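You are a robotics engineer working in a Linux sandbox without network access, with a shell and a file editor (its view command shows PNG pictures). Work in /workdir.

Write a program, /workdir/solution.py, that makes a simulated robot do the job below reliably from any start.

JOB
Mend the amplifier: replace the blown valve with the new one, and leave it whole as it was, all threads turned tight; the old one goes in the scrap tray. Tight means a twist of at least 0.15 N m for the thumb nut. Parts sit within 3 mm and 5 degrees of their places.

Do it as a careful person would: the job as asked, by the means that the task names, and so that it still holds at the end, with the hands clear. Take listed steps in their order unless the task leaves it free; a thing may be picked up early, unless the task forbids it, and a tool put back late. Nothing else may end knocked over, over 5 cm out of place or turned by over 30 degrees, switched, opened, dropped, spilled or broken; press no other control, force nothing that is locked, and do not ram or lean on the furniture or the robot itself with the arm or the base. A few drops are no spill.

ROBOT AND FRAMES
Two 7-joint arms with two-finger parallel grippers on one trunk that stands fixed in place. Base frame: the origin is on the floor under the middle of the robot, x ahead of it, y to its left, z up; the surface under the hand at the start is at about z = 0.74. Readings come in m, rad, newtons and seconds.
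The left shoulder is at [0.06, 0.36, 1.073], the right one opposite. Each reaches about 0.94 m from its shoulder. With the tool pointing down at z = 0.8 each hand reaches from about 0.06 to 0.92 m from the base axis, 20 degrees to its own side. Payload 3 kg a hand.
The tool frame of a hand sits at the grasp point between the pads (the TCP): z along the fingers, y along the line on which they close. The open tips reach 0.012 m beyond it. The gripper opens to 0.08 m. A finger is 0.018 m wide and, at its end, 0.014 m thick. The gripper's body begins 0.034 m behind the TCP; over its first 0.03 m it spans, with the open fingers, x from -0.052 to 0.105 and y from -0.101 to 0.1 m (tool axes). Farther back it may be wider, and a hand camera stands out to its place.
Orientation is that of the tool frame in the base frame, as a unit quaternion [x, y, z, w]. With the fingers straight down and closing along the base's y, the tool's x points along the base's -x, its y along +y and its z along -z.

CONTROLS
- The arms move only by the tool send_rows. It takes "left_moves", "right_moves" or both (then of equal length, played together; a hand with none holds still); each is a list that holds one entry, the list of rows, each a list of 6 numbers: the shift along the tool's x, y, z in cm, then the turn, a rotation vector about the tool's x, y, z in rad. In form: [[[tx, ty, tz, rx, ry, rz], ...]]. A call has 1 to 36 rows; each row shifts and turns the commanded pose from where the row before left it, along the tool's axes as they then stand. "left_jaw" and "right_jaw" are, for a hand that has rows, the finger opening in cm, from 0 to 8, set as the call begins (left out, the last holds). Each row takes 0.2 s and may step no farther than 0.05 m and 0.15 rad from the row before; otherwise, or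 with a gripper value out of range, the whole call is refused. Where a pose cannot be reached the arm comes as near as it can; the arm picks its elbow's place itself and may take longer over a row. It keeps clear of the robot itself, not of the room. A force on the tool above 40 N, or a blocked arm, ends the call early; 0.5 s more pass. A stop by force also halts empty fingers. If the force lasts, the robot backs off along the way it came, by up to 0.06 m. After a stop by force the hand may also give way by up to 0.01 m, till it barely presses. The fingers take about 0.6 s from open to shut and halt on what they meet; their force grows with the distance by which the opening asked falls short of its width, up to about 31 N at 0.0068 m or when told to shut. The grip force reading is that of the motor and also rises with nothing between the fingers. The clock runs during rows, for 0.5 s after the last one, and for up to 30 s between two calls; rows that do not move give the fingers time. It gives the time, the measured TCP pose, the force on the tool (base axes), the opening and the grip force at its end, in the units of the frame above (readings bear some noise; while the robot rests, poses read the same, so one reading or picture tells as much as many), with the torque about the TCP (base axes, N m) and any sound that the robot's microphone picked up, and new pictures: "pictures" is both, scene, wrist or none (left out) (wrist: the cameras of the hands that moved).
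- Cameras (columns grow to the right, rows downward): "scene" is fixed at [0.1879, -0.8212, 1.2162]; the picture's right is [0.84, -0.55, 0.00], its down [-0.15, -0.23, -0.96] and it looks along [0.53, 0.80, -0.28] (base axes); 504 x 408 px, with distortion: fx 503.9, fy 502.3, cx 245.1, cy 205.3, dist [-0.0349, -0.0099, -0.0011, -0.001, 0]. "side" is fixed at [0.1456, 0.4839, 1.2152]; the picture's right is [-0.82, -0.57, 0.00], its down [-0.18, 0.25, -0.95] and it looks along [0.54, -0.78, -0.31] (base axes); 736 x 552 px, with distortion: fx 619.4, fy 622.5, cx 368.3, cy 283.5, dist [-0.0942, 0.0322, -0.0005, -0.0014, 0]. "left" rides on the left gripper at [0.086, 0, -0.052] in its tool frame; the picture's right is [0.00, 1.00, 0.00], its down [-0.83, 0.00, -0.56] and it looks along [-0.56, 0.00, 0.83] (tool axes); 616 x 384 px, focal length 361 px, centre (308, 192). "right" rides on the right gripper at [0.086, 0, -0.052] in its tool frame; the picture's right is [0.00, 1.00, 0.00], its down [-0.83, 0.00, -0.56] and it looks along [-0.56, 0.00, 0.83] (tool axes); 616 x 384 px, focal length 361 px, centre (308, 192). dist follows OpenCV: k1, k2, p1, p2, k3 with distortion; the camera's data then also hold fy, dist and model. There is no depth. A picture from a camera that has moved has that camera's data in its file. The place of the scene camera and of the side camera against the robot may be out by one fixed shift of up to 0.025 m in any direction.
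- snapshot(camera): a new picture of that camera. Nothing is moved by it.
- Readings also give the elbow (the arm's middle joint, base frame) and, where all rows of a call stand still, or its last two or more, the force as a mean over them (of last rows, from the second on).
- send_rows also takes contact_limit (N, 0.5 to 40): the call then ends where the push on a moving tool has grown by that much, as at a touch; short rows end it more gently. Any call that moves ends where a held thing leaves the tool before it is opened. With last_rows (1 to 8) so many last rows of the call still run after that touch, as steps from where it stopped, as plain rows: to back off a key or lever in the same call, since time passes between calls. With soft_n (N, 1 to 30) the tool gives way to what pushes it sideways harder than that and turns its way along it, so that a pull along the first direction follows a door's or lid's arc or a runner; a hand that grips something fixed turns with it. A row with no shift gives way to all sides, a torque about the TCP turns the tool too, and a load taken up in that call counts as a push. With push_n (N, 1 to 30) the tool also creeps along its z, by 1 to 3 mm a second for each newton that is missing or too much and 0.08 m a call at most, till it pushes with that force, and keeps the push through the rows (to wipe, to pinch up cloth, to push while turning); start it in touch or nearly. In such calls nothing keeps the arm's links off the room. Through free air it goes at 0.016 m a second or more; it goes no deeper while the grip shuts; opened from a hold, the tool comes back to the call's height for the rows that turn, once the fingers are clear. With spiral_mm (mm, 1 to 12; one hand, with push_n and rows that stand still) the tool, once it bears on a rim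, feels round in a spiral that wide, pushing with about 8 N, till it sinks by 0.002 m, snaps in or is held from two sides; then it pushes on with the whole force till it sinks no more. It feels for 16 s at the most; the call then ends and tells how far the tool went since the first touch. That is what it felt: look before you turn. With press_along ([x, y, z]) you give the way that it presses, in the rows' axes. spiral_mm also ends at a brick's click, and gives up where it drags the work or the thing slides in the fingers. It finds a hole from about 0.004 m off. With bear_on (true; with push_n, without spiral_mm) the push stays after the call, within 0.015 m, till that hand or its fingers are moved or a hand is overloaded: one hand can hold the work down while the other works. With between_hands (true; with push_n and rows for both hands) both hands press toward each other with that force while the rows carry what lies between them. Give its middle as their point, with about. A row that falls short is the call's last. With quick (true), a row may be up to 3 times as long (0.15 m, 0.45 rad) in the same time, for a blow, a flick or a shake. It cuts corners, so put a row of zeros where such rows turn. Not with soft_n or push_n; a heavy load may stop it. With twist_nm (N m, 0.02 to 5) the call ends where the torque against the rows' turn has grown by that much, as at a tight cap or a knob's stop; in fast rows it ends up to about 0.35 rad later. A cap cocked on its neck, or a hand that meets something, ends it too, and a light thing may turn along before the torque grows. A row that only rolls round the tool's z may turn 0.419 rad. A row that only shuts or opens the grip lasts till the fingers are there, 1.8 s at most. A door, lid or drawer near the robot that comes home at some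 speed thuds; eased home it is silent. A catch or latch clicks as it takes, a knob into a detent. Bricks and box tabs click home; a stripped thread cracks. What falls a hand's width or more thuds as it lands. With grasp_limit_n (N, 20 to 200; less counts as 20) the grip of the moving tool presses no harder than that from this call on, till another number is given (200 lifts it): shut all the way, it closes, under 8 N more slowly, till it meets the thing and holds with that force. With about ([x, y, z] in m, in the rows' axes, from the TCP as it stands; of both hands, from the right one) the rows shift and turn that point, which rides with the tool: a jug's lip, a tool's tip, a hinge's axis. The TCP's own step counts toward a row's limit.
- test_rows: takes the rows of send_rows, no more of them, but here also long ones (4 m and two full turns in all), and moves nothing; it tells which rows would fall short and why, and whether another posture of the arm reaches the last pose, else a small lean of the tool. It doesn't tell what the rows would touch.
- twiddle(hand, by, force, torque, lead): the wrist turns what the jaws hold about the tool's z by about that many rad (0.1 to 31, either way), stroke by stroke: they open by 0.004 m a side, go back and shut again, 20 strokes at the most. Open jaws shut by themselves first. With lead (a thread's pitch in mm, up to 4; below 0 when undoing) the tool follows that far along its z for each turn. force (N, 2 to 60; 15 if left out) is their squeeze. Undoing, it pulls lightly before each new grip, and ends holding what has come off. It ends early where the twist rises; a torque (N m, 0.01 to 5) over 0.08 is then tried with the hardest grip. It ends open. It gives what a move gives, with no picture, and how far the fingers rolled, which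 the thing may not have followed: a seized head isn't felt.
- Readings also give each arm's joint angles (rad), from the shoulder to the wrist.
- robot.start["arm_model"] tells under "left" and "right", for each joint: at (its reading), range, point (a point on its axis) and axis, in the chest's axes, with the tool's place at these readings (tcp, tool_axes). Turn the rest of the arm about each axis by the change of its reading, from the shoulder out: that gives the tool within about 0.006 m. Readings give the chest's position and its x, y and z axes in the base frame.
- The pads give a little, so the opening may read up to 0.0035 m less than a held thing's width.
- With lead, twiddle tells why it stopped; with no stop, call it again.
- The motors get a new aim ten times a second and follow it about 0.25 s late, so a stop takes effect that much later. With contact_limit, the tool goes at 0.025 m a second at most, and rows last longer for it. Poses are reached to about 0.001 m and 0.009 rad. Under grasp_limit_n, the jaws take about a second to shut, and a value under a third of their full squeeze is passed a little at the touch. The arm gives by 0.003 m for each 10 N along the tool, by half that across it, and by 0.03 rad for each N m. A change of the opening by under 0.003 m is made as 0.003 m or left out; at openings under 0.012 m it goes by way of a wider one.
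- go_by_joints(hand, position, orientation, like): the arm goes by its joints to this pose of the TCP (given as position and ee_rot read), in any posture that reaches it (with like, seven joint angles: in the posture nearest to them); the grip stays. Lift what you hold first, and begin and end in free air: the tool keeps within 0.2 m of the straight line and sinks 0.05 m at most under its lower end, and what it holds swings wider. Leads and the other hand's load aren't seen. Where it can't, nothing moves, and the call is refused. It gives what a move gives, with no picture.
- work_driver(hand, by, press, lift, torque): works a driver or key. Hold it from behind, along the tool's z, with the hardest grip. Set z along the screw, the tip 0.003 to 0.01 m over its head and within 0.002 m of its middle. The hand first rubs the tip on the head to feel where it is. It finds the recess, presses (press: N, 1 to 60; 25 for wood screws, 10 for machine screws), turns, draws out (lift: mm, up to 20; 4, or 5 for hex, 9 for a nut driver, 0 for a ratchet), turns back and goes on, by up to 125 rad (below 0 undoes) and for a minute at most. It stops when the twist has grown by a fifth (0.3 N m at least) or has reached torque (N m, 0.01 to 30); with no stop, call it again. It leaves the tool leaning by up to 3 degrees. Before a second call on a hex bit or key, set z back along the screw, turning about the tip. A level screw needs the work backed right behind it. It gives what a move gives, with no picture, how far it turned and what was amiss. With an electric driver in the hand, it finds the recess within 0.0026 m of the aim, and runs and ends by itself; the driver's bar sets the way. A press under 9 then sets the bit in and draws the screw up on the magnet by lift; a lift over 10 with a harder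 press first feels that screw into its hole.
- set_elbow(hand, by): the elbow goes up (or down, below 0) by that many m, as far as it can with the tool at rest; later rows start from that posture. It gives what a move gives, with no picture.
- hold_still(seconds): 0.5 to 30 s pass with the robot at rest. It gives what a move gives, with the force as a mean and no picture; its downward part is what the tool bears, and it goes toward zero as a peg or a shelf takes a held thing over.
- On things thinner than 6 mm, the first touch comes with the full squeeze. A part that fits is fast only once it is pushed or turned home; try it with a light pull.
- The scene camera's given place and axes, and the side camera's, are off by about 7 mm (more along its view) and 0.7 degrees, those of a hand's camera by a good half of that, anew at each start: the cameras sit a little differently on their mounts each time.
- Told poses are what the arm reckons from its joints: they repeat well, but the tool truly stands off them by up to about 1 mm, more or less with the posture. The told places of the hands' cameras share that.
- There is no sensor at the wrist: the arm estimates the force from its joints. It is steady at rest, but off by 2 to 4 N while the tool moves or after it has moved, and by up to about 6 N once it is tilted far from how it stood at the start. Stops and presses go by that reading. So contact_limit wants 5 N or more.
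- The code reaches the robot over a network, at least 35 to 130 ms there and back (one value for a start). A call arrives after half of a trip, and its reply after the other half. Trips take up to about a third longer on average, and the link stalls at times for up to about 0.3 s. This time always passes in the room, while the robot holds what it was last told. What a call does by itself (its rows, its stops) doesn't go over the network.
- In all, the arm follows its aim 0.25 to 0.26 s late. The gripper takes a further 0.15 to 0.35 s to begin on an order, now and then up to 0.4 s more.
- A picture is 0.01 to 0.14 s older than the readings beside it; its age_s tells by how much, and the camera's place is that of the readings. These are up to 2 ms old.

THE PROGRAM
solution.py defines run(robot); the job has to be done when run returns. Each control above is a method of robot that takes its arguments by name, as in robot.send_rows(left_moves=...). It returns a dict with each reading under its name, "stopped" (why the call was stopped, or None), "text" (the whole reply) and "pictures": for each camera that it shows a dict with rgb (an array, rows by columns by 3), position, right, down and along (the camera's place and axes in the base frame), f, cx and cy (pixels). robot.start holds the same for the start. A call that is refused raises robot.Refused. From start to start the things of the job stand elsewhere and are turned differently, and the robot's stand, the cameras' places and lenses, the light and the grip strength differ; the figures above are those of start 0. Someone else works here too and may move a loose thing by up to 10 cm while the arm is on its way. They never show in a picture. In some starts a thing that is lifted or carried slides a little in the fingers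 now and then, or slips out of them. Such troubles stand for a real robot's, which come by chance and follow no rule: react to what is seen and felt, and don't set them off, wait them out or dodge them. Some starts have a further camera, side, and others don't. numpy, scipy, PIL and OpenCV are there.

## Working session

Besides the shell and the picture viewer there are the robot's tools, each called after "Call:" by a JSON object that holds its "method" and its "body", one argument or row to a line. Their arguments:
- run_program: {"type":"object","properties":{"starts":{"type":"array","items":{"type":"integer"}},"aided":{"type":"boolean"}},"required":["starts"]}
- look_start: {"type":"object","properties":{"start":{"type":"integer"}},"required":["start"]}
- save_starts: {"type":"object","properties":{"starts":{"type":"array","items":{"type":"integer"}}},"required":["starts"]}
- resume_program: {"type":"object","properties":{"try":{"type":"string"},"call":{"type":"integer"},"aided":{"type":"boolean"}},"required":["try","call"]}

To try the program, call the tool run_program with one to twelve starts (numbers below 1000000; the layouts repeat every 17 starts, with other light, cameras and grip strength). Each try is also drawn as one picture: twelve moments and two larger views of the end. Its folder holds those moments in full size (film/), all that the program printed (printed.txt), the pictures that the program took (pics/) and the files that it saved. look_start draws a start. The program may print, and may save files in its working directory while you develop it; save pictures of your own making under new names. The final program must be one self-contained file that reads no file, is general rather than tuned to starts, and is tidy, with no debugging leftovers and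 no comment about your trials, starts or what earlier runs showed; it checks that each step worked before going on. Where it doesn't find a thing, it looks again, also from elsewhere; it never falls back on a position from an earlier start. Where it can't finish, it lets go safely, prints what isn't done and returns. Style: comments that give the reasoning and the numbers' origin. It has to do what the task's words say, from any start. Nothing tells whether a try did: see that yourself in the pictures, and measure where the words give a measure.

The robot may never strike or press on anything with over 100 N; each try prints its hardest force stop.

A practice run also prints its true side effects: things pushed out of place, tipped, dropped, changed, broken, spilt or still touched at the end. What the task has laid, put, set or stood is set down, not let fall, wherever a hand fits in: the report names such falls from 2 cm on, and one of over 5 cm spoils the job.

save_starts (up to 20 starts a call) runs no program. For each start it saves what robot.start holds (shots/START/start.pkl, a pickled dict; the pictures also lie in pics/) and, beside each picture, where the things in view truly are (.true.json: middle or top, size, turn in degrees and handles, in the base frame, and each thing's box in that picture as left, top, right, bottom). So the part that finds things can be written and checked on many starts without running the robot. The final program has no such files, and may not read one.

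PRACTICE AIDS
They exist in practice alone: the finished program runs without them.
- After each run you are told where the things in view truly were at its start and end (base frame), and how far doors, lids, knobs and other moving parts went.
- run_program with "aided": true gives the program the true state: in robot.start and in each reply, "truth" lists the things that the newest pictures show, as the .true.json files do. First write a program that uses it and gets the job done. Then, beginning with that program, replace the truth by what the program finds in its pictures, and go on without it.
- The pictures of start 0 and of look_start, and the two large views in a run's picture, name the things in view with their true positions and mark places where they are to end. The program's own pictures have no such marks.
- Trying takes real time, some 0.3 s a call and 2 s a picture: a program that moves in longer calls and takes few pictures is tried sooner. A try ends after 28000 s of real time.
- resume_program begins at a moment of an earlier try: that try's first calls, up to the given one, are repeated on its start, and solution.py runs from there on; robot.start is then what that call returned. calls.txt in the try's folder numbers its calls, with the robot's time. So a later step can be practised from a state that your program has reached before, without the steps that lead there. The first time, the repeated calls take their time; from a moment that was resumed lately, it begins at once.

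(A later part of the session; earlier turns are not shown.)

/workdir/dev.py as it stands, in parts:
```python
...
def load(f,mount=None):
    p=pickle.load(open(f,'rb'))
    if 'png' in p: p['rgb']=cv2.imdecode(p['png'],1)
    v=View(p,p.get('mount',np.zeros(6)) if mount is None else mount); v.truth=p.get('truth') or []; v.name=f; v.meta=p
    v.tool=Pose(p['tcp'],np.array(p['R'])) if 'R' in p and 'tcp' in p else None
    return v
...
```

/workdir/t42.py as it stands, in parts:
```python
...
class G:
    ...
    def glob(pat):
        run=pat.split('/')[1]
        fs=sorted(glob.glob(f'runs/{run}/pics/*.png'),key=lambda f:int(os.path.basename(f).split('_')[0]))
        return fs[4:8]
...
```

Call:
{"method": "run_program", "body": {
  "starts": [212,213,214,215,216,217,218,219,220,221,222,223]
}}

```text
start 212: the program ran to its end; ended at 1370 s after 910 calls; force stops 0; side effects: none; picture: runs/046_start212/film.png
truly, at the start (base frame, m): valve retainer middle [0.706, -0.195, 0.884], turned -90.0 degrees; valve cage middle [0.706, -0.195, 0.864], turned -90.0 degrees; valve middle [0.706, -0.15, 0.837], turned -90.0 degrees; valve middle [0.521, -0.322, 0.794], turned -67.0 degrees; thumb nut middle [0.706, -0.195, 0.895], turned -90.0 degrees; thumb nut middle [0.706, -0.094, 0.922], turned -90.0 degrees; thumb nut middle [0.706, -0.296, 0.922], turned -90.0 degrees; blown valve middle [0.706, -0.24, 0.837], turned -90.0 degrees; scrap top [0.549, -0.118, 0.744], turned -73.0 degrees; valve holder middle [0.521, -0.322, 0.751], turned -67.0 degrees; diffuser block middle [0.591, -0.483, 0.781], turned -96.0 degrees; red plug middle [0.604, 0.206, 0.746], turned 90.0 degrees
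truly, at the end (base frame, m): valve retainer middle [0.706, -0.195, 0.884], turned -90.0 degrees; valve cage middle [0.706, -0.195, 0.864], turned -90.0 degrees; valve middle [0.706, -0.15, 0.837], turned -90.0 degrees; valve middle [0.706, -0.24, 0.837], turned -90.0 degrees; thumb nut middle [0.706, -0.195, 0.895], turned -40.0 degrees; thumb nut middle [0.706, -0.094, 0.922], turned -55.0 degrees; thumb nut middle [0.706, -0.296, 0.922], turned -52.0 degrees; blown valve middle [0.539, -0.122, 0.76], turned 108.0 degrees; scrap top [0.549, -0.118, 0.744], turned -73.0 degrees
The new valve is in, and the amplifier is closed and tight.

start 213: the program ran to its end; ended at 1122 s after 576 calls; force stops 0; side effects: none; picture: runs/046_start213/film.png
truly, at the start (base frame, m): valve retainer middle [0.756, -0.195, 0.884], turned -90.0 degrees; valve cage middle [0.756, -0.195, 0.864], turned -90.0 degrees; valve middle [0.756, -0.15, 0.837], turned -90.0 degrees; valve middle [0.634, -0.397, 0.794], turned -98.0 degrees; thumb nut middle [0.756, -0.195, 0.895], turned -90.0 degrees; thumb nut middle [0.756, -0.094, 0.922], turned -90.0 degrees; thumb nut middle [0.756, -0.296, 0.922], turned -90.0 degrees; blown valve middle [0.756, -0.24, 0.837], turned -90.0 degrees; scrap top [0.616, -0.069, 0.744], turned -91.0 degrees; valve holder middle [0.634, -0.397, 0.751], turned -98.0 degrees; diffuser block middle [0.641, -0.483, 0.781], turned -96.0 degrees; diffuser block middle [0.565, -0.485, 0.757], turned -90.0 degrees; diffuser block middle [0.717, -0.483, 0.781], turned -91.0 degrees
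truly, at the end (base frame, m): valve retainer middle [0.632, -0.205, 0.757], turned -179.0 degrees; valve cage middle [0.551, 0.138, 0.814], turned 0.0 degrees; valve middle [0.756, -0.15, 0.837], turned -90.0 degrees; valve middle [0.634, -0.397, 0.794], turned -98.0 degrees; thumb nut middle [0.582, -0.31, 0.747], turned 53.0 degrees; thumb nut middle [0.61, 0.071, 0.747], turned 55.0 degrees; thumb nut middle [0.601, -0.25, 0.747], turned 44.0 degrees; blown valve middle [0.756, -0.24, 0.837], turned -90.0 degrees; scrap top [0.616, -0.069, 0.744], turned -91.0 degrees
Trying again: the retainer slipped out of the fingers.
Trying again: the retainer fell and is not to be found.
Trying again: the retainer fell and is not to be found.
Trying again: the retainer fell and is not to be found.
Trying again: the retainer fell and is not to be found.
Stopped: could not pick up the retainer.
Not done: take off the retainer; tell which valve is blown; lay the blown valve in the tray; see that it lies there; fit the new valve; put the retainer back; do up the retainer's nut; put the cage back; do up the right cage nut; do up the left cage nut.

start 214: the program ran to its end; ended at 1526 s after 965 calls; force stops 0; side effects: none; picture: runs/046_start214/film.png
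truly, at the start (base frame, m): valve retainer middle [0.656, 0.005, 0.884], turned -90.0 degrees; valve cage middle [0.656, 0.005, 0.864], turned -90.0 degrees; valve middle [0.656, 0.05, 0.837], turned -90.0 degrees; valve middle [0.534, -0.173, 0.794], turned -89.0 degrees; thumb nut middle [0.656, 0.005, 0.895], turned -90.0 degrees; thumb nut middle [0.656, 0.106, 0.922], turned -90.0 degrees; thumb nut middle [0.656, -0.096, 0.922], turned -90.0 degrees; blown valve middle [0.656, -0.04, 0.837], turned -90.0 degrees; scrap top [0.502, -0.033, 0.744], turned -168.0 degrees; diffuser block middle [0.693, -0.28, 0.793], turned -95.0 degrees; diffuser block middle [0.617, -0.283, 0.781], turned -91.0 degrees; diffuser block middle [0.541, -0.283, 0.781], turned -96.0 degrees; diffuser block middle [0.769, -0.28, 0.793], turned -92.0 degrees; diffuser block middle [0.538, -0.36, 0.769], turned -87.0 degrees
truly, at the end (base frame, m): valve retainer middle [0.656, 0.005, 0.884], turned -90.0 degrees; valve cage middle [0.655, 0.004, 0.864], turned -90.0 degrees; valve middle [0.656, 0.05, 0.837], turned -90.0 degrees; valve middle [0.656, -0.04, 0.837], turned -90.0 degrees; thumb nut middle [0.656, 0.005, 0.895], turned 8.0 degrees; thumb nut middle [0.656, 0.106, 0.922], turned -35.0 degrees; thumb nut middle [0.655, -0.096, 0.922], turned -46.0 degrees; blown valve middle [0.508, -0.046, 0.76], turned -71.0 degrees; scrap top [0.502, -0.033, 0.744], turned -168.0 degrees; diffuser block middle [0.465, -0.51, 0.757], turned -85.0 degrees
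The new valve is in, and the amplifier is closed and tight.

start 215: the program ran to its end; ended at 1560 s after 1059 calls; force stops 0; side effects: none; picture: runs/046_start215/film.png
truly, at the start (base frame, m): valve retainer middle [0.656, -0.195, 0.884], turned -90.0 degrees; valve cage middle [0.656, -0.195, 0.864], turned -90.0 degrees; valve middle [0.656, -0.15, 0.837], turned -90.0 degrees; valve middle [0.494, -0.334, 0.794], turned -93.0 degrees; thumb nut middle [0.656, -0.195, 0.895], turned -90.0 degrees; thumb nut middle [0.656, -0.094, 0.922], turned -90.0 degrees; thumb nut middle [0.656, -0.296, 0.922], turned -90.0 degrees; blown valve middle [0.656, -0.24, 0.837], turned -90.0 degrees; scrap top [0.498, -0.041, 0.744], turned -82.0 degrees; scrap tray middle [0.498, -0.041, 0.757], turned -82.0 degrees; diffuser block middle [0.541, -0.483, 0.781], turned -96.0 degrees; valve holder middle [0.494, -0.334, 0.751], turned -93.0 degrees; diffuser block middle [0.465, -0.485, 0.757], turned -90.0 degrees; diffuser block middle [0.465, -0.56, 0.757], turned -84.0 degrees; diffuser block middle [0.617, -0.483, 0.781], turned -91.0 degrees; red plug middle [0.554, 0.206, 0.746], turned 90.0 degrees
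truly, at the end (base frame, m): valve retainer middle [0.656, -0.196, 0.884], turned -90.0 degrees; valve cage middle [0.656, -0.195, 0.864], turned -90.0 degrees; valve middle [0.655, -0.15, 0.837], turned -90.0 degrees; valve middle [0.655, -0.24, 0.837], turned -90.0 degrees; thumb nut middle [0.655, -0.195, 0.895], turned -59.0 degrees; thumb nut middle [0.655, -0.094, 0.922], turned 20.0 degrees; thumb nut middle [0.655, -0.296, 0.922], turned -90.0 degrees; blown valve middle [0.491, -0.044, 0.76], turned 100.0 degrees; scrap top [0.498, -0.041, 0.744], turned -82.0 degrees; diffuser block middle [0.465, -0.56, 0.757], turned -84.0 degrees; diffuser block middle [0.465, -0.71, 0.757], turned -85.0 degrees; diffuser block middle [0.465, -0.485, 0.757], turned -90.0 degrees
Trying again: the retainer's nut slipped out of the fingers.
The new valve is in, and the amplifier is closed and tight.

start 216: the program ran to its end; ended at 1403 s after 935 calls; force stops 0; side effects: none; picture: runs/046_start216/film.png
truly, at the start (base frame, m): valve retainer middle [0.656, 0.005, 0.884], turned -90.0 degrees; valve cage middle [0.656, 0.005, 0.864], turned -90.0 degrees; valve middle [0.656, 0.05, 0.837], turned -90.0 degrees; valve middle [0.478, -0.138, 0.794], turned -81.0 degrees; thumb nut middle [0.656, 0.005, 0.895], turned -90.0 degrees; thumb nut middle [0.656, 0.106, 0.922], turned -90.0 degrees; thumb nut middle [0.656, -0.096, 0.922], turned -90.0 degrees; blown valve middle [0.656, -0.04, 0.837], turned -90.0 degrees; scrap top [0.517, 0.069, 0.744], turned -112.0 degrees; red plug middle [0.554, 0.406, 0.746], turned 90.0 degrees; diffuser block middle [0.693, -0.28, 0.793], turned -95.0 degrees; diffuser block middle [0.617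, -0.283, 0.781], turned -91.0 degrees; red plug middle [0.554, 0.444, 0.746], turned 90.0 degrees; diffuser block middle [0.541, -0.283, 0.781], turned -96.0 degrees; red patch lead middle [0.653, 0.425, 0.743]; diffuser block middle [0.769, -0.28, 0.793], turned -92.0 degrees
truly, at the end (base frame, m): valve retainer middle [0.656, 0.006, 0.884], turned -90.0 degrees; valve cage middle [0.656, 0.004, 0.864], turned -90.0 degrees; valve middle [0.656, 0.05, 0.837], turned -90.0 degrees; valve middle [0.656, -0.04, 0.837], turned -90.0 degrees; thumb nut middle [0.656, 0.005, 0.895], turned -10.0 degrees; thumb nut middle [0.656, 0.106, 0.922], turned 48.0 degrees; thumb nut middle [0.656, -0.096, 0.922], turned -1.0 degrees; blown valve middle [0.508, 0.067, 0.76], turned 100.0 degrees; scrap top [0.517, 0.069, 0.744], turned -112.0 degrees; diffuser block middle [0.465, -0.51, 0.757], turned -85.0 degrees
The new valve is in, and the amplifier is closed and tight.

start 217: the program ran to its end; ended at 970 s after 980 calls; force stops 0; side effects: none; picture: runs/046_start217/film.png
truly, at the start (base frame, m): valve retainer middle [0.706, 0.055, 0.884], turned -90.0 degrees; valve cage middle [0.706, 0.055, 0.864], turned -90.0 degrees; valve middle [0.706, 0.1, 0.837], turned -90.0 degrees; valve middle [0.659, -0.148, 0.794], turned -98.0 degrees; thumb nut middle [0.706, 0.055, 0.895], turned -90.0 degrees; thumb nut middle [0.706, 0.156, 0.922], turned -90.0 degrees; thumb nut middle [0.706, -0.046, 0.922], turned -90.0 degrees; blown valve middle [0.706, 0.01, 0.837], turned -90.0 degrees; scrap top [0.557, 0.006, 0.744], turned 140.0 degrees; diffuser block middle [0.591, -0.233, 0.781], turned -96.0 degrees; diffuser block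 middle [0.515, -0.235, 0.757], turned -90.0 degrees; diffuser block middle [0.588, -0.31, 0.769], turned -87.0 degrees; diffuser block middle [0.667, -0.233, 0.781], turned -91.0 degrees; diffuser block middle [0.515, -0.31, 0.757], turned -84.0 degrees; diffuser block middle [0.743, -0.23, 0.793], turned -95.0 degrees; valve holder middle [0.659, -0.148, 0.751], turned -98.0 degrees
truly, at the end (base frame, m): valve retainer middle [0.706, 0.055, 0.884], turned -89.0 degrees; valve cage middle [0.479, 0.47, 0.814], turned -90.0 degrees; valve middle [0.706, 0.1, 0.837], turned -90.0 degrees; valve middle [0.659, -0.148, 0.794], turned -98.0 degrees; thumb nut middle [0.896, -0.067, 0.753], turned 143.0 degrees; thumb nut middle [0.711, 0.341, 0.747], turned 58.0 degrees; thumb nut middle [0.551, 0.151, 0.747], turned 45.0 degrees; blown valve middle [0.706, 0.01, 0.837], turned -90.0 degrees; scrap top [0.557, 0.006, 0.744], turned 140.0 degrees
Trying again: the retainer's nut slipped out of the fingers.
Trying again: the retainer's nut is not to be found.
Trying again: the right hand did not get to [ 0.891 -0.068  0.972]: out of reach.
Trying again: the retainer's nut is not to be found.
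Trying again: the retainer's nut is not to be found.
Stopped: the retainer's nut is not to be found.
Not done: take off the retainer's nut; take off the retainer; tell which valve is blown; lay the blown valve in the tray; see that it lies there; fit the new valve; put the retainer back; do up the retainer's nut; put the cage back; do up the right cage nut; do up the left cage nut.

start 218: the program ran to its end; ended at 1494 s after 1007 calls; force stops 0; side effects: none; picture: runs/046_start218/film.png
truly, at the start (base frame, m): valve retainer middle [0.656, -0.095, 0.884], turned -90.0 degrees; valve cage middle [0.656, -0.095, 0.864], turned -90.0 degrees; valve middle [0.656, -0.05, 0.837], turned -90.0 degrees; valve middle [0.651, -0.294, 0.794], turned -52.0 degrees; thumb nut middle [0.656, -0.095, 0.895], turned -90.0 degrees; thumb nut middle [0.656, 0.006, 0.922], turned -90.0 degrees; thumb nut middle [0.656, -0.196, 0.922], turned -90.0 degrees; blown valve middle [0.656, -0.14, 0.837], turned -90.0 degrees; scrap top [0.507, 0.02, 0.744], turned -76.0 degrees; diffuser block middle [0.541, -0.383, 0.781], turned -96.0 degrees; diffuser block middle [0.617, -0.383, 0.781], turned -91.0 degrees; diffuser block middle [0.693, -0.38, 0.793], turned -95.0 degrees; diffuser block middle [0.538, -0.46, 0.769], turned -87.0 degrees; diffuser block middle [0.465, -0.385, 0.757], turned -90.0 degrees; diffuser block middle [0.769, -0.38, 0.793], turned -92.0 degrees; valve holder middle [0.651, -0.294, 0.751], turned -52.0 degrees
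truly, at the end (base frame, m): valve retainer middle [0.657, -0.096, 0.884], turned -90.0 degrees; valve cage middle [0.656, -0.096, 0.864], turned -90.0 degrees; valve middle [0.656, -0.05, 0.837], turned -90.0 degrees; valve middle [0.656, -0.14, 0.837], turned -90.0 degrees; thumb nut middle [0.656, -0.095, 0.895], turned -9.0 degrees; thumb nut middle [0.656, 0.006, 0.922], turned -34.0 degrees; thumb nut middle [0.656, -0.196, 0.922], turned 56.0 degrees; blown valve middle [0.503, 0.016, 0.76], turned 121.0 degrees; scrap top [0.507, 0.02, 0.744], turned -76.0 degrees; diffuser block middle [0.465, -0.61, 0.757], turned -85.0 degrees; diffuser block middle [0.538, -0.61, 0.769], turned -94.0 degrees
Trying again: the tray has been moved.
The new valve is in, and the amplifier is closed and tight.

start 219: the program ran to its end; ended at 1391 s after 926 calls; force stops 0; side effects: none; picture: runs/046_start219/film.png
truly, at the start (base frame, m): valve retainer middle [0.706, 0.055, 0.884], turned -90.0 degrees; valve cage middle [0.706, 0.055, 0.864], turned -90.0 degrees; valve middle [0.706, 0.1, 0.837], turned -90.0 degrees; valve middle [0.575, -0.054, 0.794], turned -87.0 degrees; thumb nut middle [0.706, 0.055, 0.895], turned -90.0 degrees; thumb nut middle [0.706, 0.156, 0.922], turned -90.0 degrees; thumb nut middle [0.706, -0.046, 0.922], turned -90.0 degrees; blown valve middle [0.706, 0.01, 0.837], turned -90.0 degrees; scrap top [0.553, 0.164, 0.744], turned -70.0 degrees; diffuser block middle [0.591, -0.233, 0.781], turned -96.0 degrees; diffuser block middle [0.667, -0.233, 0.781], turned -91.0 degrees; diffuser block middle [0.743, -0.23, 0.793], turned -95.0 degrees; diffuser block middle [0.588, -0.31, 0.769], turned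 -87.0 degrees; diffuser block middle [0.515, -0.235, 0.757], turned -90.0 degrees; diffuser block middle [0.515, -0.31, 0.757], turned -84.0 degrees; diffuser block middle [0.819, -0.23, 0.793], turned -92.0 degrees
truly, at the end (base frame, m): valve retainer middle [0.706, 0.056, 0.884], turned -90.0 degrees; valve cage middle [0.706, 0.055, 0.864], turned -90.0 degrees; valve middle [0.706, 0.1, 0.837], turned -90.0 degrees; valve middle [0.705, 0.01, 0.837], turned -90.0 degrees; thumb nut middle [0.705, 0.055, 0.895], turned 14.0 degrees; thumb nut middle [0.706, 0.156, 0.922], turned -26.0 degrees; thumb nut middle [0.705, -0.046, 0.922], turned -30.0 degrees; blown valve middle [0.549, 0.16, 0.76], turned 138.0 degrees; scrap top [0.553, 0.164, 0.744], turned -70.0 degrees
The new valve is in, and the amplifier is closed and tight.

start 220: the program ran to its end; ended at 1362 s after 905 calls; force stops 0; side effects: none; picture: runs/046_start220/film.png
truly, at the start (base frame, m): valve retainer middle [0.656, -0.245, 0.884], turned -90.0 degrees; valve cage middle [0.656, -0.245, 0.864], turned -90.0 degrees; valve middle [0.656, -0.2, 0.837], turned -90.0 degrees; valve middle [0.516, -0.438, 0.794], turned -63.0 degrees; thumb nut middle [0.656, -0.245, 0.895], turned -90.0 degrees; thumb nut middle [0.656, -0.144, 0.922], turned -90.0 degrees; thumb nut middle [0.656, -0.346, 0.922], turned -90.0 degrees; blown valve middle [0.656, -0.29, 0.837], turned -90.0 degrees; scrap top [0.511, -0.099, 0.744], turned -84.0 degrees; scrap tray middle [0.511, -0.099, 0.757], turned -84.0 degrees; diffuser block middle [0.541, -0.533, 0.781], turned -96.0 degrees; red plug middle [0.554, 0.156, 0.746], turned 90.0 degrees; valve holder middle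 [0.516, -0.438, 0.751], turned -63.0 degrees; diffuser block middle [0.465, -0.535, 0.757], turned -90.0 degrees; red plug middle [0.554, 0.194, 0.746], turned 90.0 degrees; diffuser block middle [0.617, -0.533, 0.781], turned -91.0 degrees
truly, at the end (base frame, m): valve retainer middle [0.656, -0.245, 0.884], turned -90.0 degrees; valve cage middle [0.654, -0.245, 0.864], turned -90.0 degrees; valve middle [0.655, -0.2, 0.837], turned -90.0 degrees; valve middle [0.655, -0.29, 0.837], turned -90.0 degrees; thumb nut middle [0.655, -0.245, 0.895], turned -25.0 degrees; thumb nut middle [0.655, -0.144, 0.922], turned 21.0 degrees; thumb nut middle [0.655, -0.346, 0.922], turned -38.0 degrees; blown valve middle [0.506, -0.1, 0.76], turned 128.0 degrees; scrap top [0.511, -0.099, 0.744], turned -84.0 degrees; diffuser block middle [0.465, -0.61, 0.757], turned -84.0 degrees; diffuser block middle [0.465, -0.535, 0.757], turned -90.0 degrees; diffuser block middle [0.465, -0.76, 0.757], turned -85.0 degrees; diffuser block middle [0.541, -0.533, 0.781], turned -96.0 degrees; diffuser block middle [0.538, -0.61, 0.769], turned -87.0 degrees
The new valve is in, and the amplifier is closed and tight.

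start 221: the program ran to its end; ended at 827 s after 674 calls; force stops 0; side effects: none; picture: runs/046_start221/film.png
truly, at the start (base frame, m): valve retainer middle [0.706, -0.195, 0.884], turned -90.0 degrees; valve cage middle [0.706, -0.195, 0.864], turned -90.0 degrees; valve middle [0.706, -0.15, 0.837], turned -90.0 degrees; valve middle [0.554, -0.271, 0.794], turned -101.0 degrees; thumb nut middle [0.706, -0.195, 0.895], turned -90.0 degrees; thumb nut middle [0.706, -0.094, 0.922], turned -90.0 degrees; thumb nut middle [0.706, -0.296, 0.922], turned -90.0 degrees; blown valve middle [0.706, -0.24, 0.837], turned -90.0 degrees; scrap top [0.565, -0.108, 0.744], turned -78.0 degrees; diffuser block middle [0.591, -0.483, 0.781], turned -96.0 degrees
truly, at the end (base frame, m): valve retainer middle [0.541, 0.13, 0.744], turned -90.0 degrees; valve cage middle [0.432, 0.271, 0.814], turned -135.0 degrees; valve middle [0.705, -0.15, 0.837], turned -90.0 degrees; valve middle [0.554, -0.271, 0.794], turned -101.0 degrees; thumb nut middle [0.661, 0.08, 0.747], turned 6.0 degrees; thumb nut middle [0.55, -0.012, 0.747], turned 29.0 degrees; thumb nut middle [0.601, 0.08, 0.747], turned 73.0 degrees; blown valve middle [0.556, -0.104, 0.76], turned 103.0 degrees; scrap top [0.565, -0.108, 0.744], turned -78.0 degrees
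Trying again: the tray has been moved.
Trying again: the tray has been moved.
Trying again: the tray has been moved.
Trying again: the tray has been moved.
Trying again: the tray has been moved.
Stopped: the tray has been moved.
Not done: lay the blown valve in the tray; see that it lies there; fit the new valve; put the retainer back; do up the retainer's nut; put the cage back; do up the right cage nut; do up the left cage nut.

start 222: the program ran to its end; ended at 916 s after 453 calls; force stops 0; side effects: none; picture: runs/046_start222/film.png
truly, at the start (base frame, m): valve retainer middle [0.656, 0.005, 0.884], turned -90.0 degrees; valve cage middle [0.656, 0.005, 0.864], turned -90.0 degrees; valve middle [0.656, 0.05, 0.837], turned -90.0 degrees; valve middle [0.544, -0.095, 0.794], turned -90.0 degrees; thumb nut middle [0.656, 0.005, 0.895], turned -90.0 degrees; thumb nut middle [0.656, 0.106, 0.922], turned -90.0 degrees; thumb nut middle [0.656, -0.096, 0.922], turned -90.0 degrees; blown valve middle [0.656, -0.04, 0.837], turned -90.0 degrees; scrap top [0.511, 0.093, 0.744], turned -105.0 degrees; diffuser block middle [0.693, -0.28, 0.793], turned -95.0 degrees; diffuser block middle [0.617, -0.283, 0.781], turned -91.0 degrees; diffuser block middle [0.541, -0.283, 0.781], turned -96.0 degrees; diffuser block middle [0.538, -0.36, 0.769], turned -87.0 degrees; diffuser block middle [0.769, -0.28, 0.793], turned -92.0 degrees; diffuser block middle [0.465, -0.285, 0.757], turned -90.0 degrees
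truly, at the end (base frame, m): valve retainer middle [0.656, 0.005, 0.884], turned -90.0 degrees; valve cage middle [0.514, 0.396, 0.782], turned -63.0 degrees; valve middle [0.656, 0.05, 0.837], turned -90.0 degrees; valve middle [0.544, -0.095, 0.794], turned -90.0 degrees; thumb nut middle [0.656, 0.005, 0.895], turned -90.0 degrees; thumb nut middle [0.7, 0.29, 0.747], turned 59.0 degrees; thumb nut middle [0.586, 0.363, 0.747], turned 72.0 degrees; blown valve middle [0.656, -0.04, 0.837], turned -90.0 degrees; scrap top [0.511, 0.093, 0.744], turned -105.0 degrees; diffuser block middle [0.465, -0.51, 0.757], turned -85.0 degrees
Trying again: the cage slipped out of the fingers.
Trying again: the cage fell and is not to be found.
Trying again: the cage fell and is not to be found.
Trying again: the cage fell and is not to be found.
Trying again: the cage fell and is not to be found.
Stopped: the cage fell and is not to be found.
Not done: take off the cage; take off the retainer's nut; take off the retainer; tell which valve is blown; lay the blown valve in the tray; see that it lies there; fit the new valve; put the retainer back; do up the retainer's nut; put the cage back; do up the right cage nut; do up the left cage nut.

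start 223: the program ran to its end; ended at 1507 s after 1002 calls; force stops 0; side effects: none; picture: runs/046_start223/film.png
truly, at the start (base frame, m): valve retainer middle [0.706, 0.055, 0.884], turned -90.0 degrees; valve cage middle [0.706, 0.055, 0.864], turned -90.0 degrees; valve middle [0.706, 0.1, 0.837], turned -90.0 degrees; valve middle [0.577, -0.085, 0.794], turned -67.0 degrees; thumb nut middle [0.706, 0.055, 0.895], turned -90.0 degrees; thumb nut middle [0.706, 0.156, 0.922], turned -90.0 degrees; thumb nut middle [0.706, -0.046, 0.922], turned -90.0 degrees; blown valve middle [0.706, 0.01, 0.837], turned -90.0 degrees; scrap top [0.563, 0.091, 0.744], turned -117.0 degrees; diffuser block middle [0.591, -0.233, 0.781], turned -96.0 degrees; red plug middle [0.604, 0.456, 0.746], turned 90.0 degrees; diffuser block middle [0.515, -0.235, 0.757], turned -90.0 degrees; red plug middle [0.604, 0.494, 0.746], turned 90.0 degrees; diffuser block middle [0.515, -0.31, 0.757], turned -84.0 degrees; diffuser block middle [0.588, -0.31, 0.769], turned -87.0 degrees; diffuser block middle [0.667, -0.233, 0.781], turned -91.0 degrees
truly, at the end (base frame, m): valve retainer middle [0.705, 0.056, 0.884], turned -90.0 degrees; valve cage middle [0.706, 0.055, 0.864], turned -90.0 degrees; valve middle [0.705, 0.1, 0.837], turned -90.0 degrees; valve middle [0.705, 0.01, 0.837], turned -90.0 degrees; thumb nut middle [0.705, 0.055, 0.895], turned -61.0 degrees; thumb nut middle [0.706, 0.156, 0.922], turned 15.0 degrees; thumb nut middle [0.705, -0.046, 0.922], turned 3.0 degrees; blown valve middle [0.557, 0.095, 0.76], turned 46.0 degrees; scrap top [0.563, 0.091, 0.744], turned -117.0 degrees
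Trying again: the cage slipped out of the fingers.
The new valve is in, and the amplifier is closed and tight.
```

```bash
cd /workdir && for s in 213 217 221 222; do echo $s $(ls runs/046_start$s/pics/*.png | xargs -n1 basename | sort -n | tail -62 | sed 's/.png//' | tr '\n' ' '); done; python - <<'E'
import cv2,numpy as np,glob
ims=[]
for s in (213,217,221,222):
    f=sorted(glob.glob(f'runs/046_start{s}/film/*.png'))[-1]; im=cv2.imread(f); im=cv2.resize(im,(900,int(900*im.shape[0]/im.shape[1])),interpolation=cv2.INTER_CUBIC)
    im=cv2.resize(im,(900,700)); cv2.putText(im,str(s),(5,25),0,0.9,(0,255,0),2); ims.append(im)
cv2.imwrite('v/o.png',np.vstack([np.hstack(ims[:2]),np.hstack(ims[2:])]))
E
```

```text
213 260_right 271_right 281_right 288_right 298_right 357_right 367_right 373_right 384_right 396_right 399_right 402_right 406_right 409_right 412_right 418_right 422_right 426_right 429_right 432_right 436_right 439_right 442_right 448_right 452_right 456_right 459_right 462_right 466_right 469_right 472_right 478_right 482_right 486_right 489_right 492_right 496_right 499_right 502_right 507_right 512_right 516_right 519_right 522_right 525_right 529_right 532_right 535_right 539_right 542_right 546_right 564_right 568_right 571_right 590_right 594_right 597_right 602_right 607_right 611_right 615_right 620_right
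217 056_left 061_left 066_left 070_left 075_left 081_left 087_left 094_right 098_right 101_right 105_right 108_right 113_right 117_right 122_right 128_right 133_right 142_right 206_right 216_right 222_right 234_left 294_left 304_left 310_left 319_left 330_left 337_left 347_left 406_left 414_left 417_left 420_left 423_left 426_left 430_left 433_left 437_left 442_left 446_left 449_left 452_left 486_left 491_left 495_left 498_left 501_left 504_left 507_left 520_left 626_right 642_right 647_right 693_right 699_right 704_right 726_right 861_right 867_right 872_right 894_right 1028_right
221 090_right 096_right 101_right 110_right 174_right 185_right 191_right 201_right 261_right 271_right 277_right 285_right 296_right 303_right 313_right 372_right 381_right 388_right 401_right 411_right 417_right 422_right 426_right 436_right 439_right 446_right 454_right 466_right 475_right 476_right 483_right 491_right 502_right 510_right 511_right 519_right 527_right 539_right 547_right 548_right 555_right 564_right 576_right 584_right 585_right 592_right 600_right 613_right 621_right 622_right 629_right 637_right 643_right 648_right 656_right 664_right 669_right 677_right 684_right 689_right 697_right 710_right
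222 085_left 092_right 096_right 099_right 103_right 106_right 111_right 115_right 120_right 125_right 129_right 134_right 138_right 144_right 149_right 161_left 223_left 233_left 239_left 249_left 308_left 318_left 324_left 336_left 349_left 352_left 355_left 359_left 362_left 365_left 372_left 377_left 381_left 384_left 387_left 391_left 394_left 397_left 404_left 409_left 413_left 416_left 419_left 423_left 426_left 429_left 436_left 441_left 445_left 448_left 451_left 455_left 458_left 461_left 468_left 473_left 477_left 480_left 483_left 487_left 490_left 493_left
```

View /workdir/v/o.png

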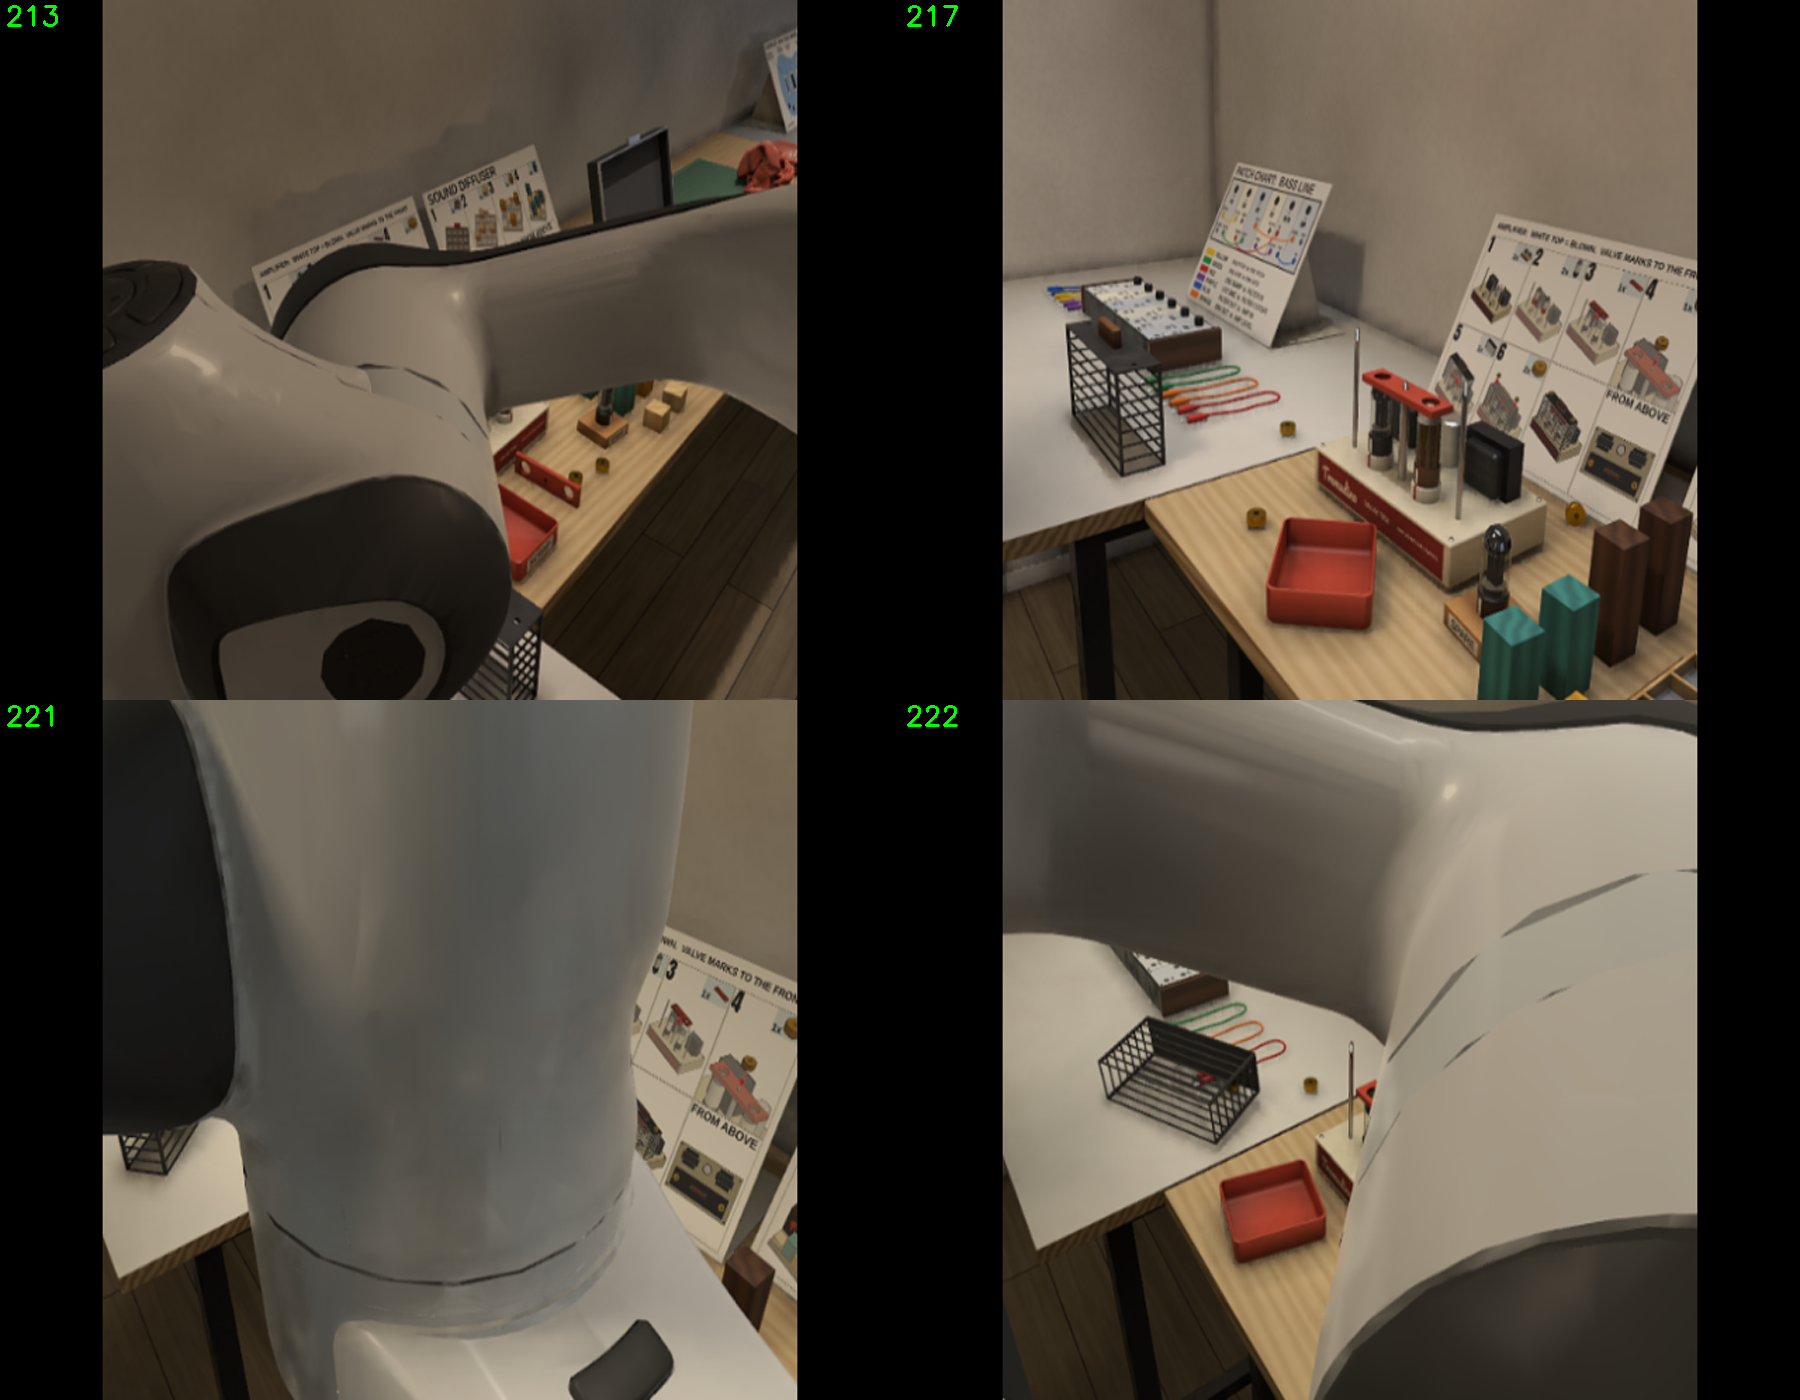

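```bash
cd /workdir && cat > sheet.py <<'E'
import cv2,numpy as np,json,sys
def sheet(items,cols=4,w=462,out='v/o.png'):
    ims=[]
    for run,n in items:
        d=f'runs/{run}/pics/'; im=cv2.imread(d+n+'.png'); j=json.load(open(d+n+'.json'))
        im=cv2.resize(im,(w,w*384//616),interpolation=cv2.INTER_AREA if w<616 else cv2.INTER_CUBIC)
        cv2.putText(im,run[-3:]+' '+n+' '+str(np.round(j['position'],2)),(4,16),0,0.5,(0,255,0),1); ims.append(im)
    while len(ims)%cols: ims.append(ims[0]*0)
    cv2.imwrite(out,np.vstack([np.hstack(ims[i:i+cols]) for i in range(0,len(ims),cols)]))
if __name__=='__main__': sheet([(sys.argv[1],n) for n in sys.argv[3:]],int(sys.argv[2]),1848//int(sys.argv[2]))
E
python sheet.py 046_start221 4 422_right 426_right 436_right 439_right 446_right 454_right 466_right 475_right 476_right 483_right 491_right 528_right 2>/dev/null || python sheet.py 046_start221 4 422_right 426_right 436_right 439_right 446_right 454_right 466_right 475_right 476_right 483_right 491_right 637_right
```

```text
(no output)
```

View /workdir/v/o.png

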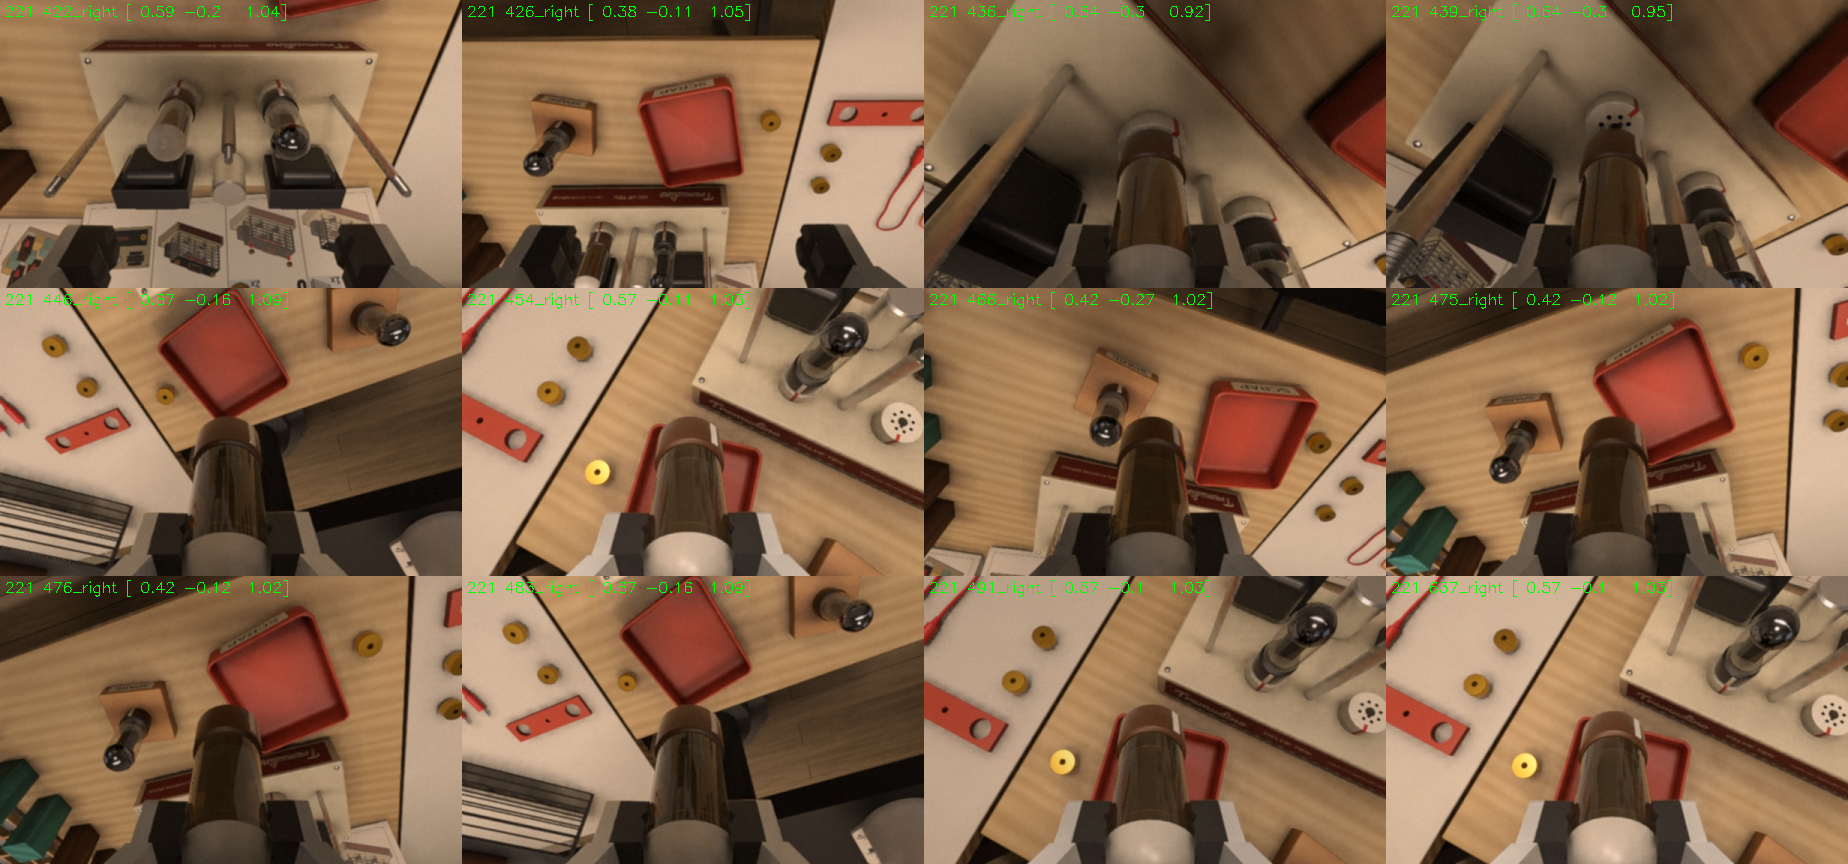

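```bash
cd /workdir && python - <<'E'
from sheet import sheet
sheet([('046_start222',n+'_left') for n in '349 352 355 359 362 365'.split()]+[('046_start213',n+'_right') for n in '396 399 402'.split()]+[('046_start217',n+'_left') for n in '423 426 430'.split()],3,616)
E
ls runs/046_start213/pics/*.png | xargs -n1 basename | sort -n | head -60 | tr '\n' ' '
```

```text
000_left.png 000_right.png 000_scene.png 000_side.png 006_left.png 010_left.png 016_right.png 020_right.png 024_right.png 027_right.png 031_right.png 034_right.png 038_right.png 043_right.png 047_right.png 052_right.png 057_right.png 062_right.png 066_right.png 071_right.png 077_right.png 083_right.png 092_right.png 157_right.png 167_right.png 173_right.png 183_right.png 244_right.png 254_right.png 260_right.png 271_right.png 281_right.png 288_right.png 298_right.png 357_right.png 367_right.png 373_right.png 384_right.png 396_right.png 399_right.png 402_right.png 406_right.png 409_right.png 412_right.png 418_right.png 422_right.png 426_right.png 429_right.png 432_right.png 436_right.png 439_right.png 442_right.png 448_right.png 452_right.png 456_right.png 459_right.png 462_right.png 466_right.png 469_right.png 472_right.png 
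```

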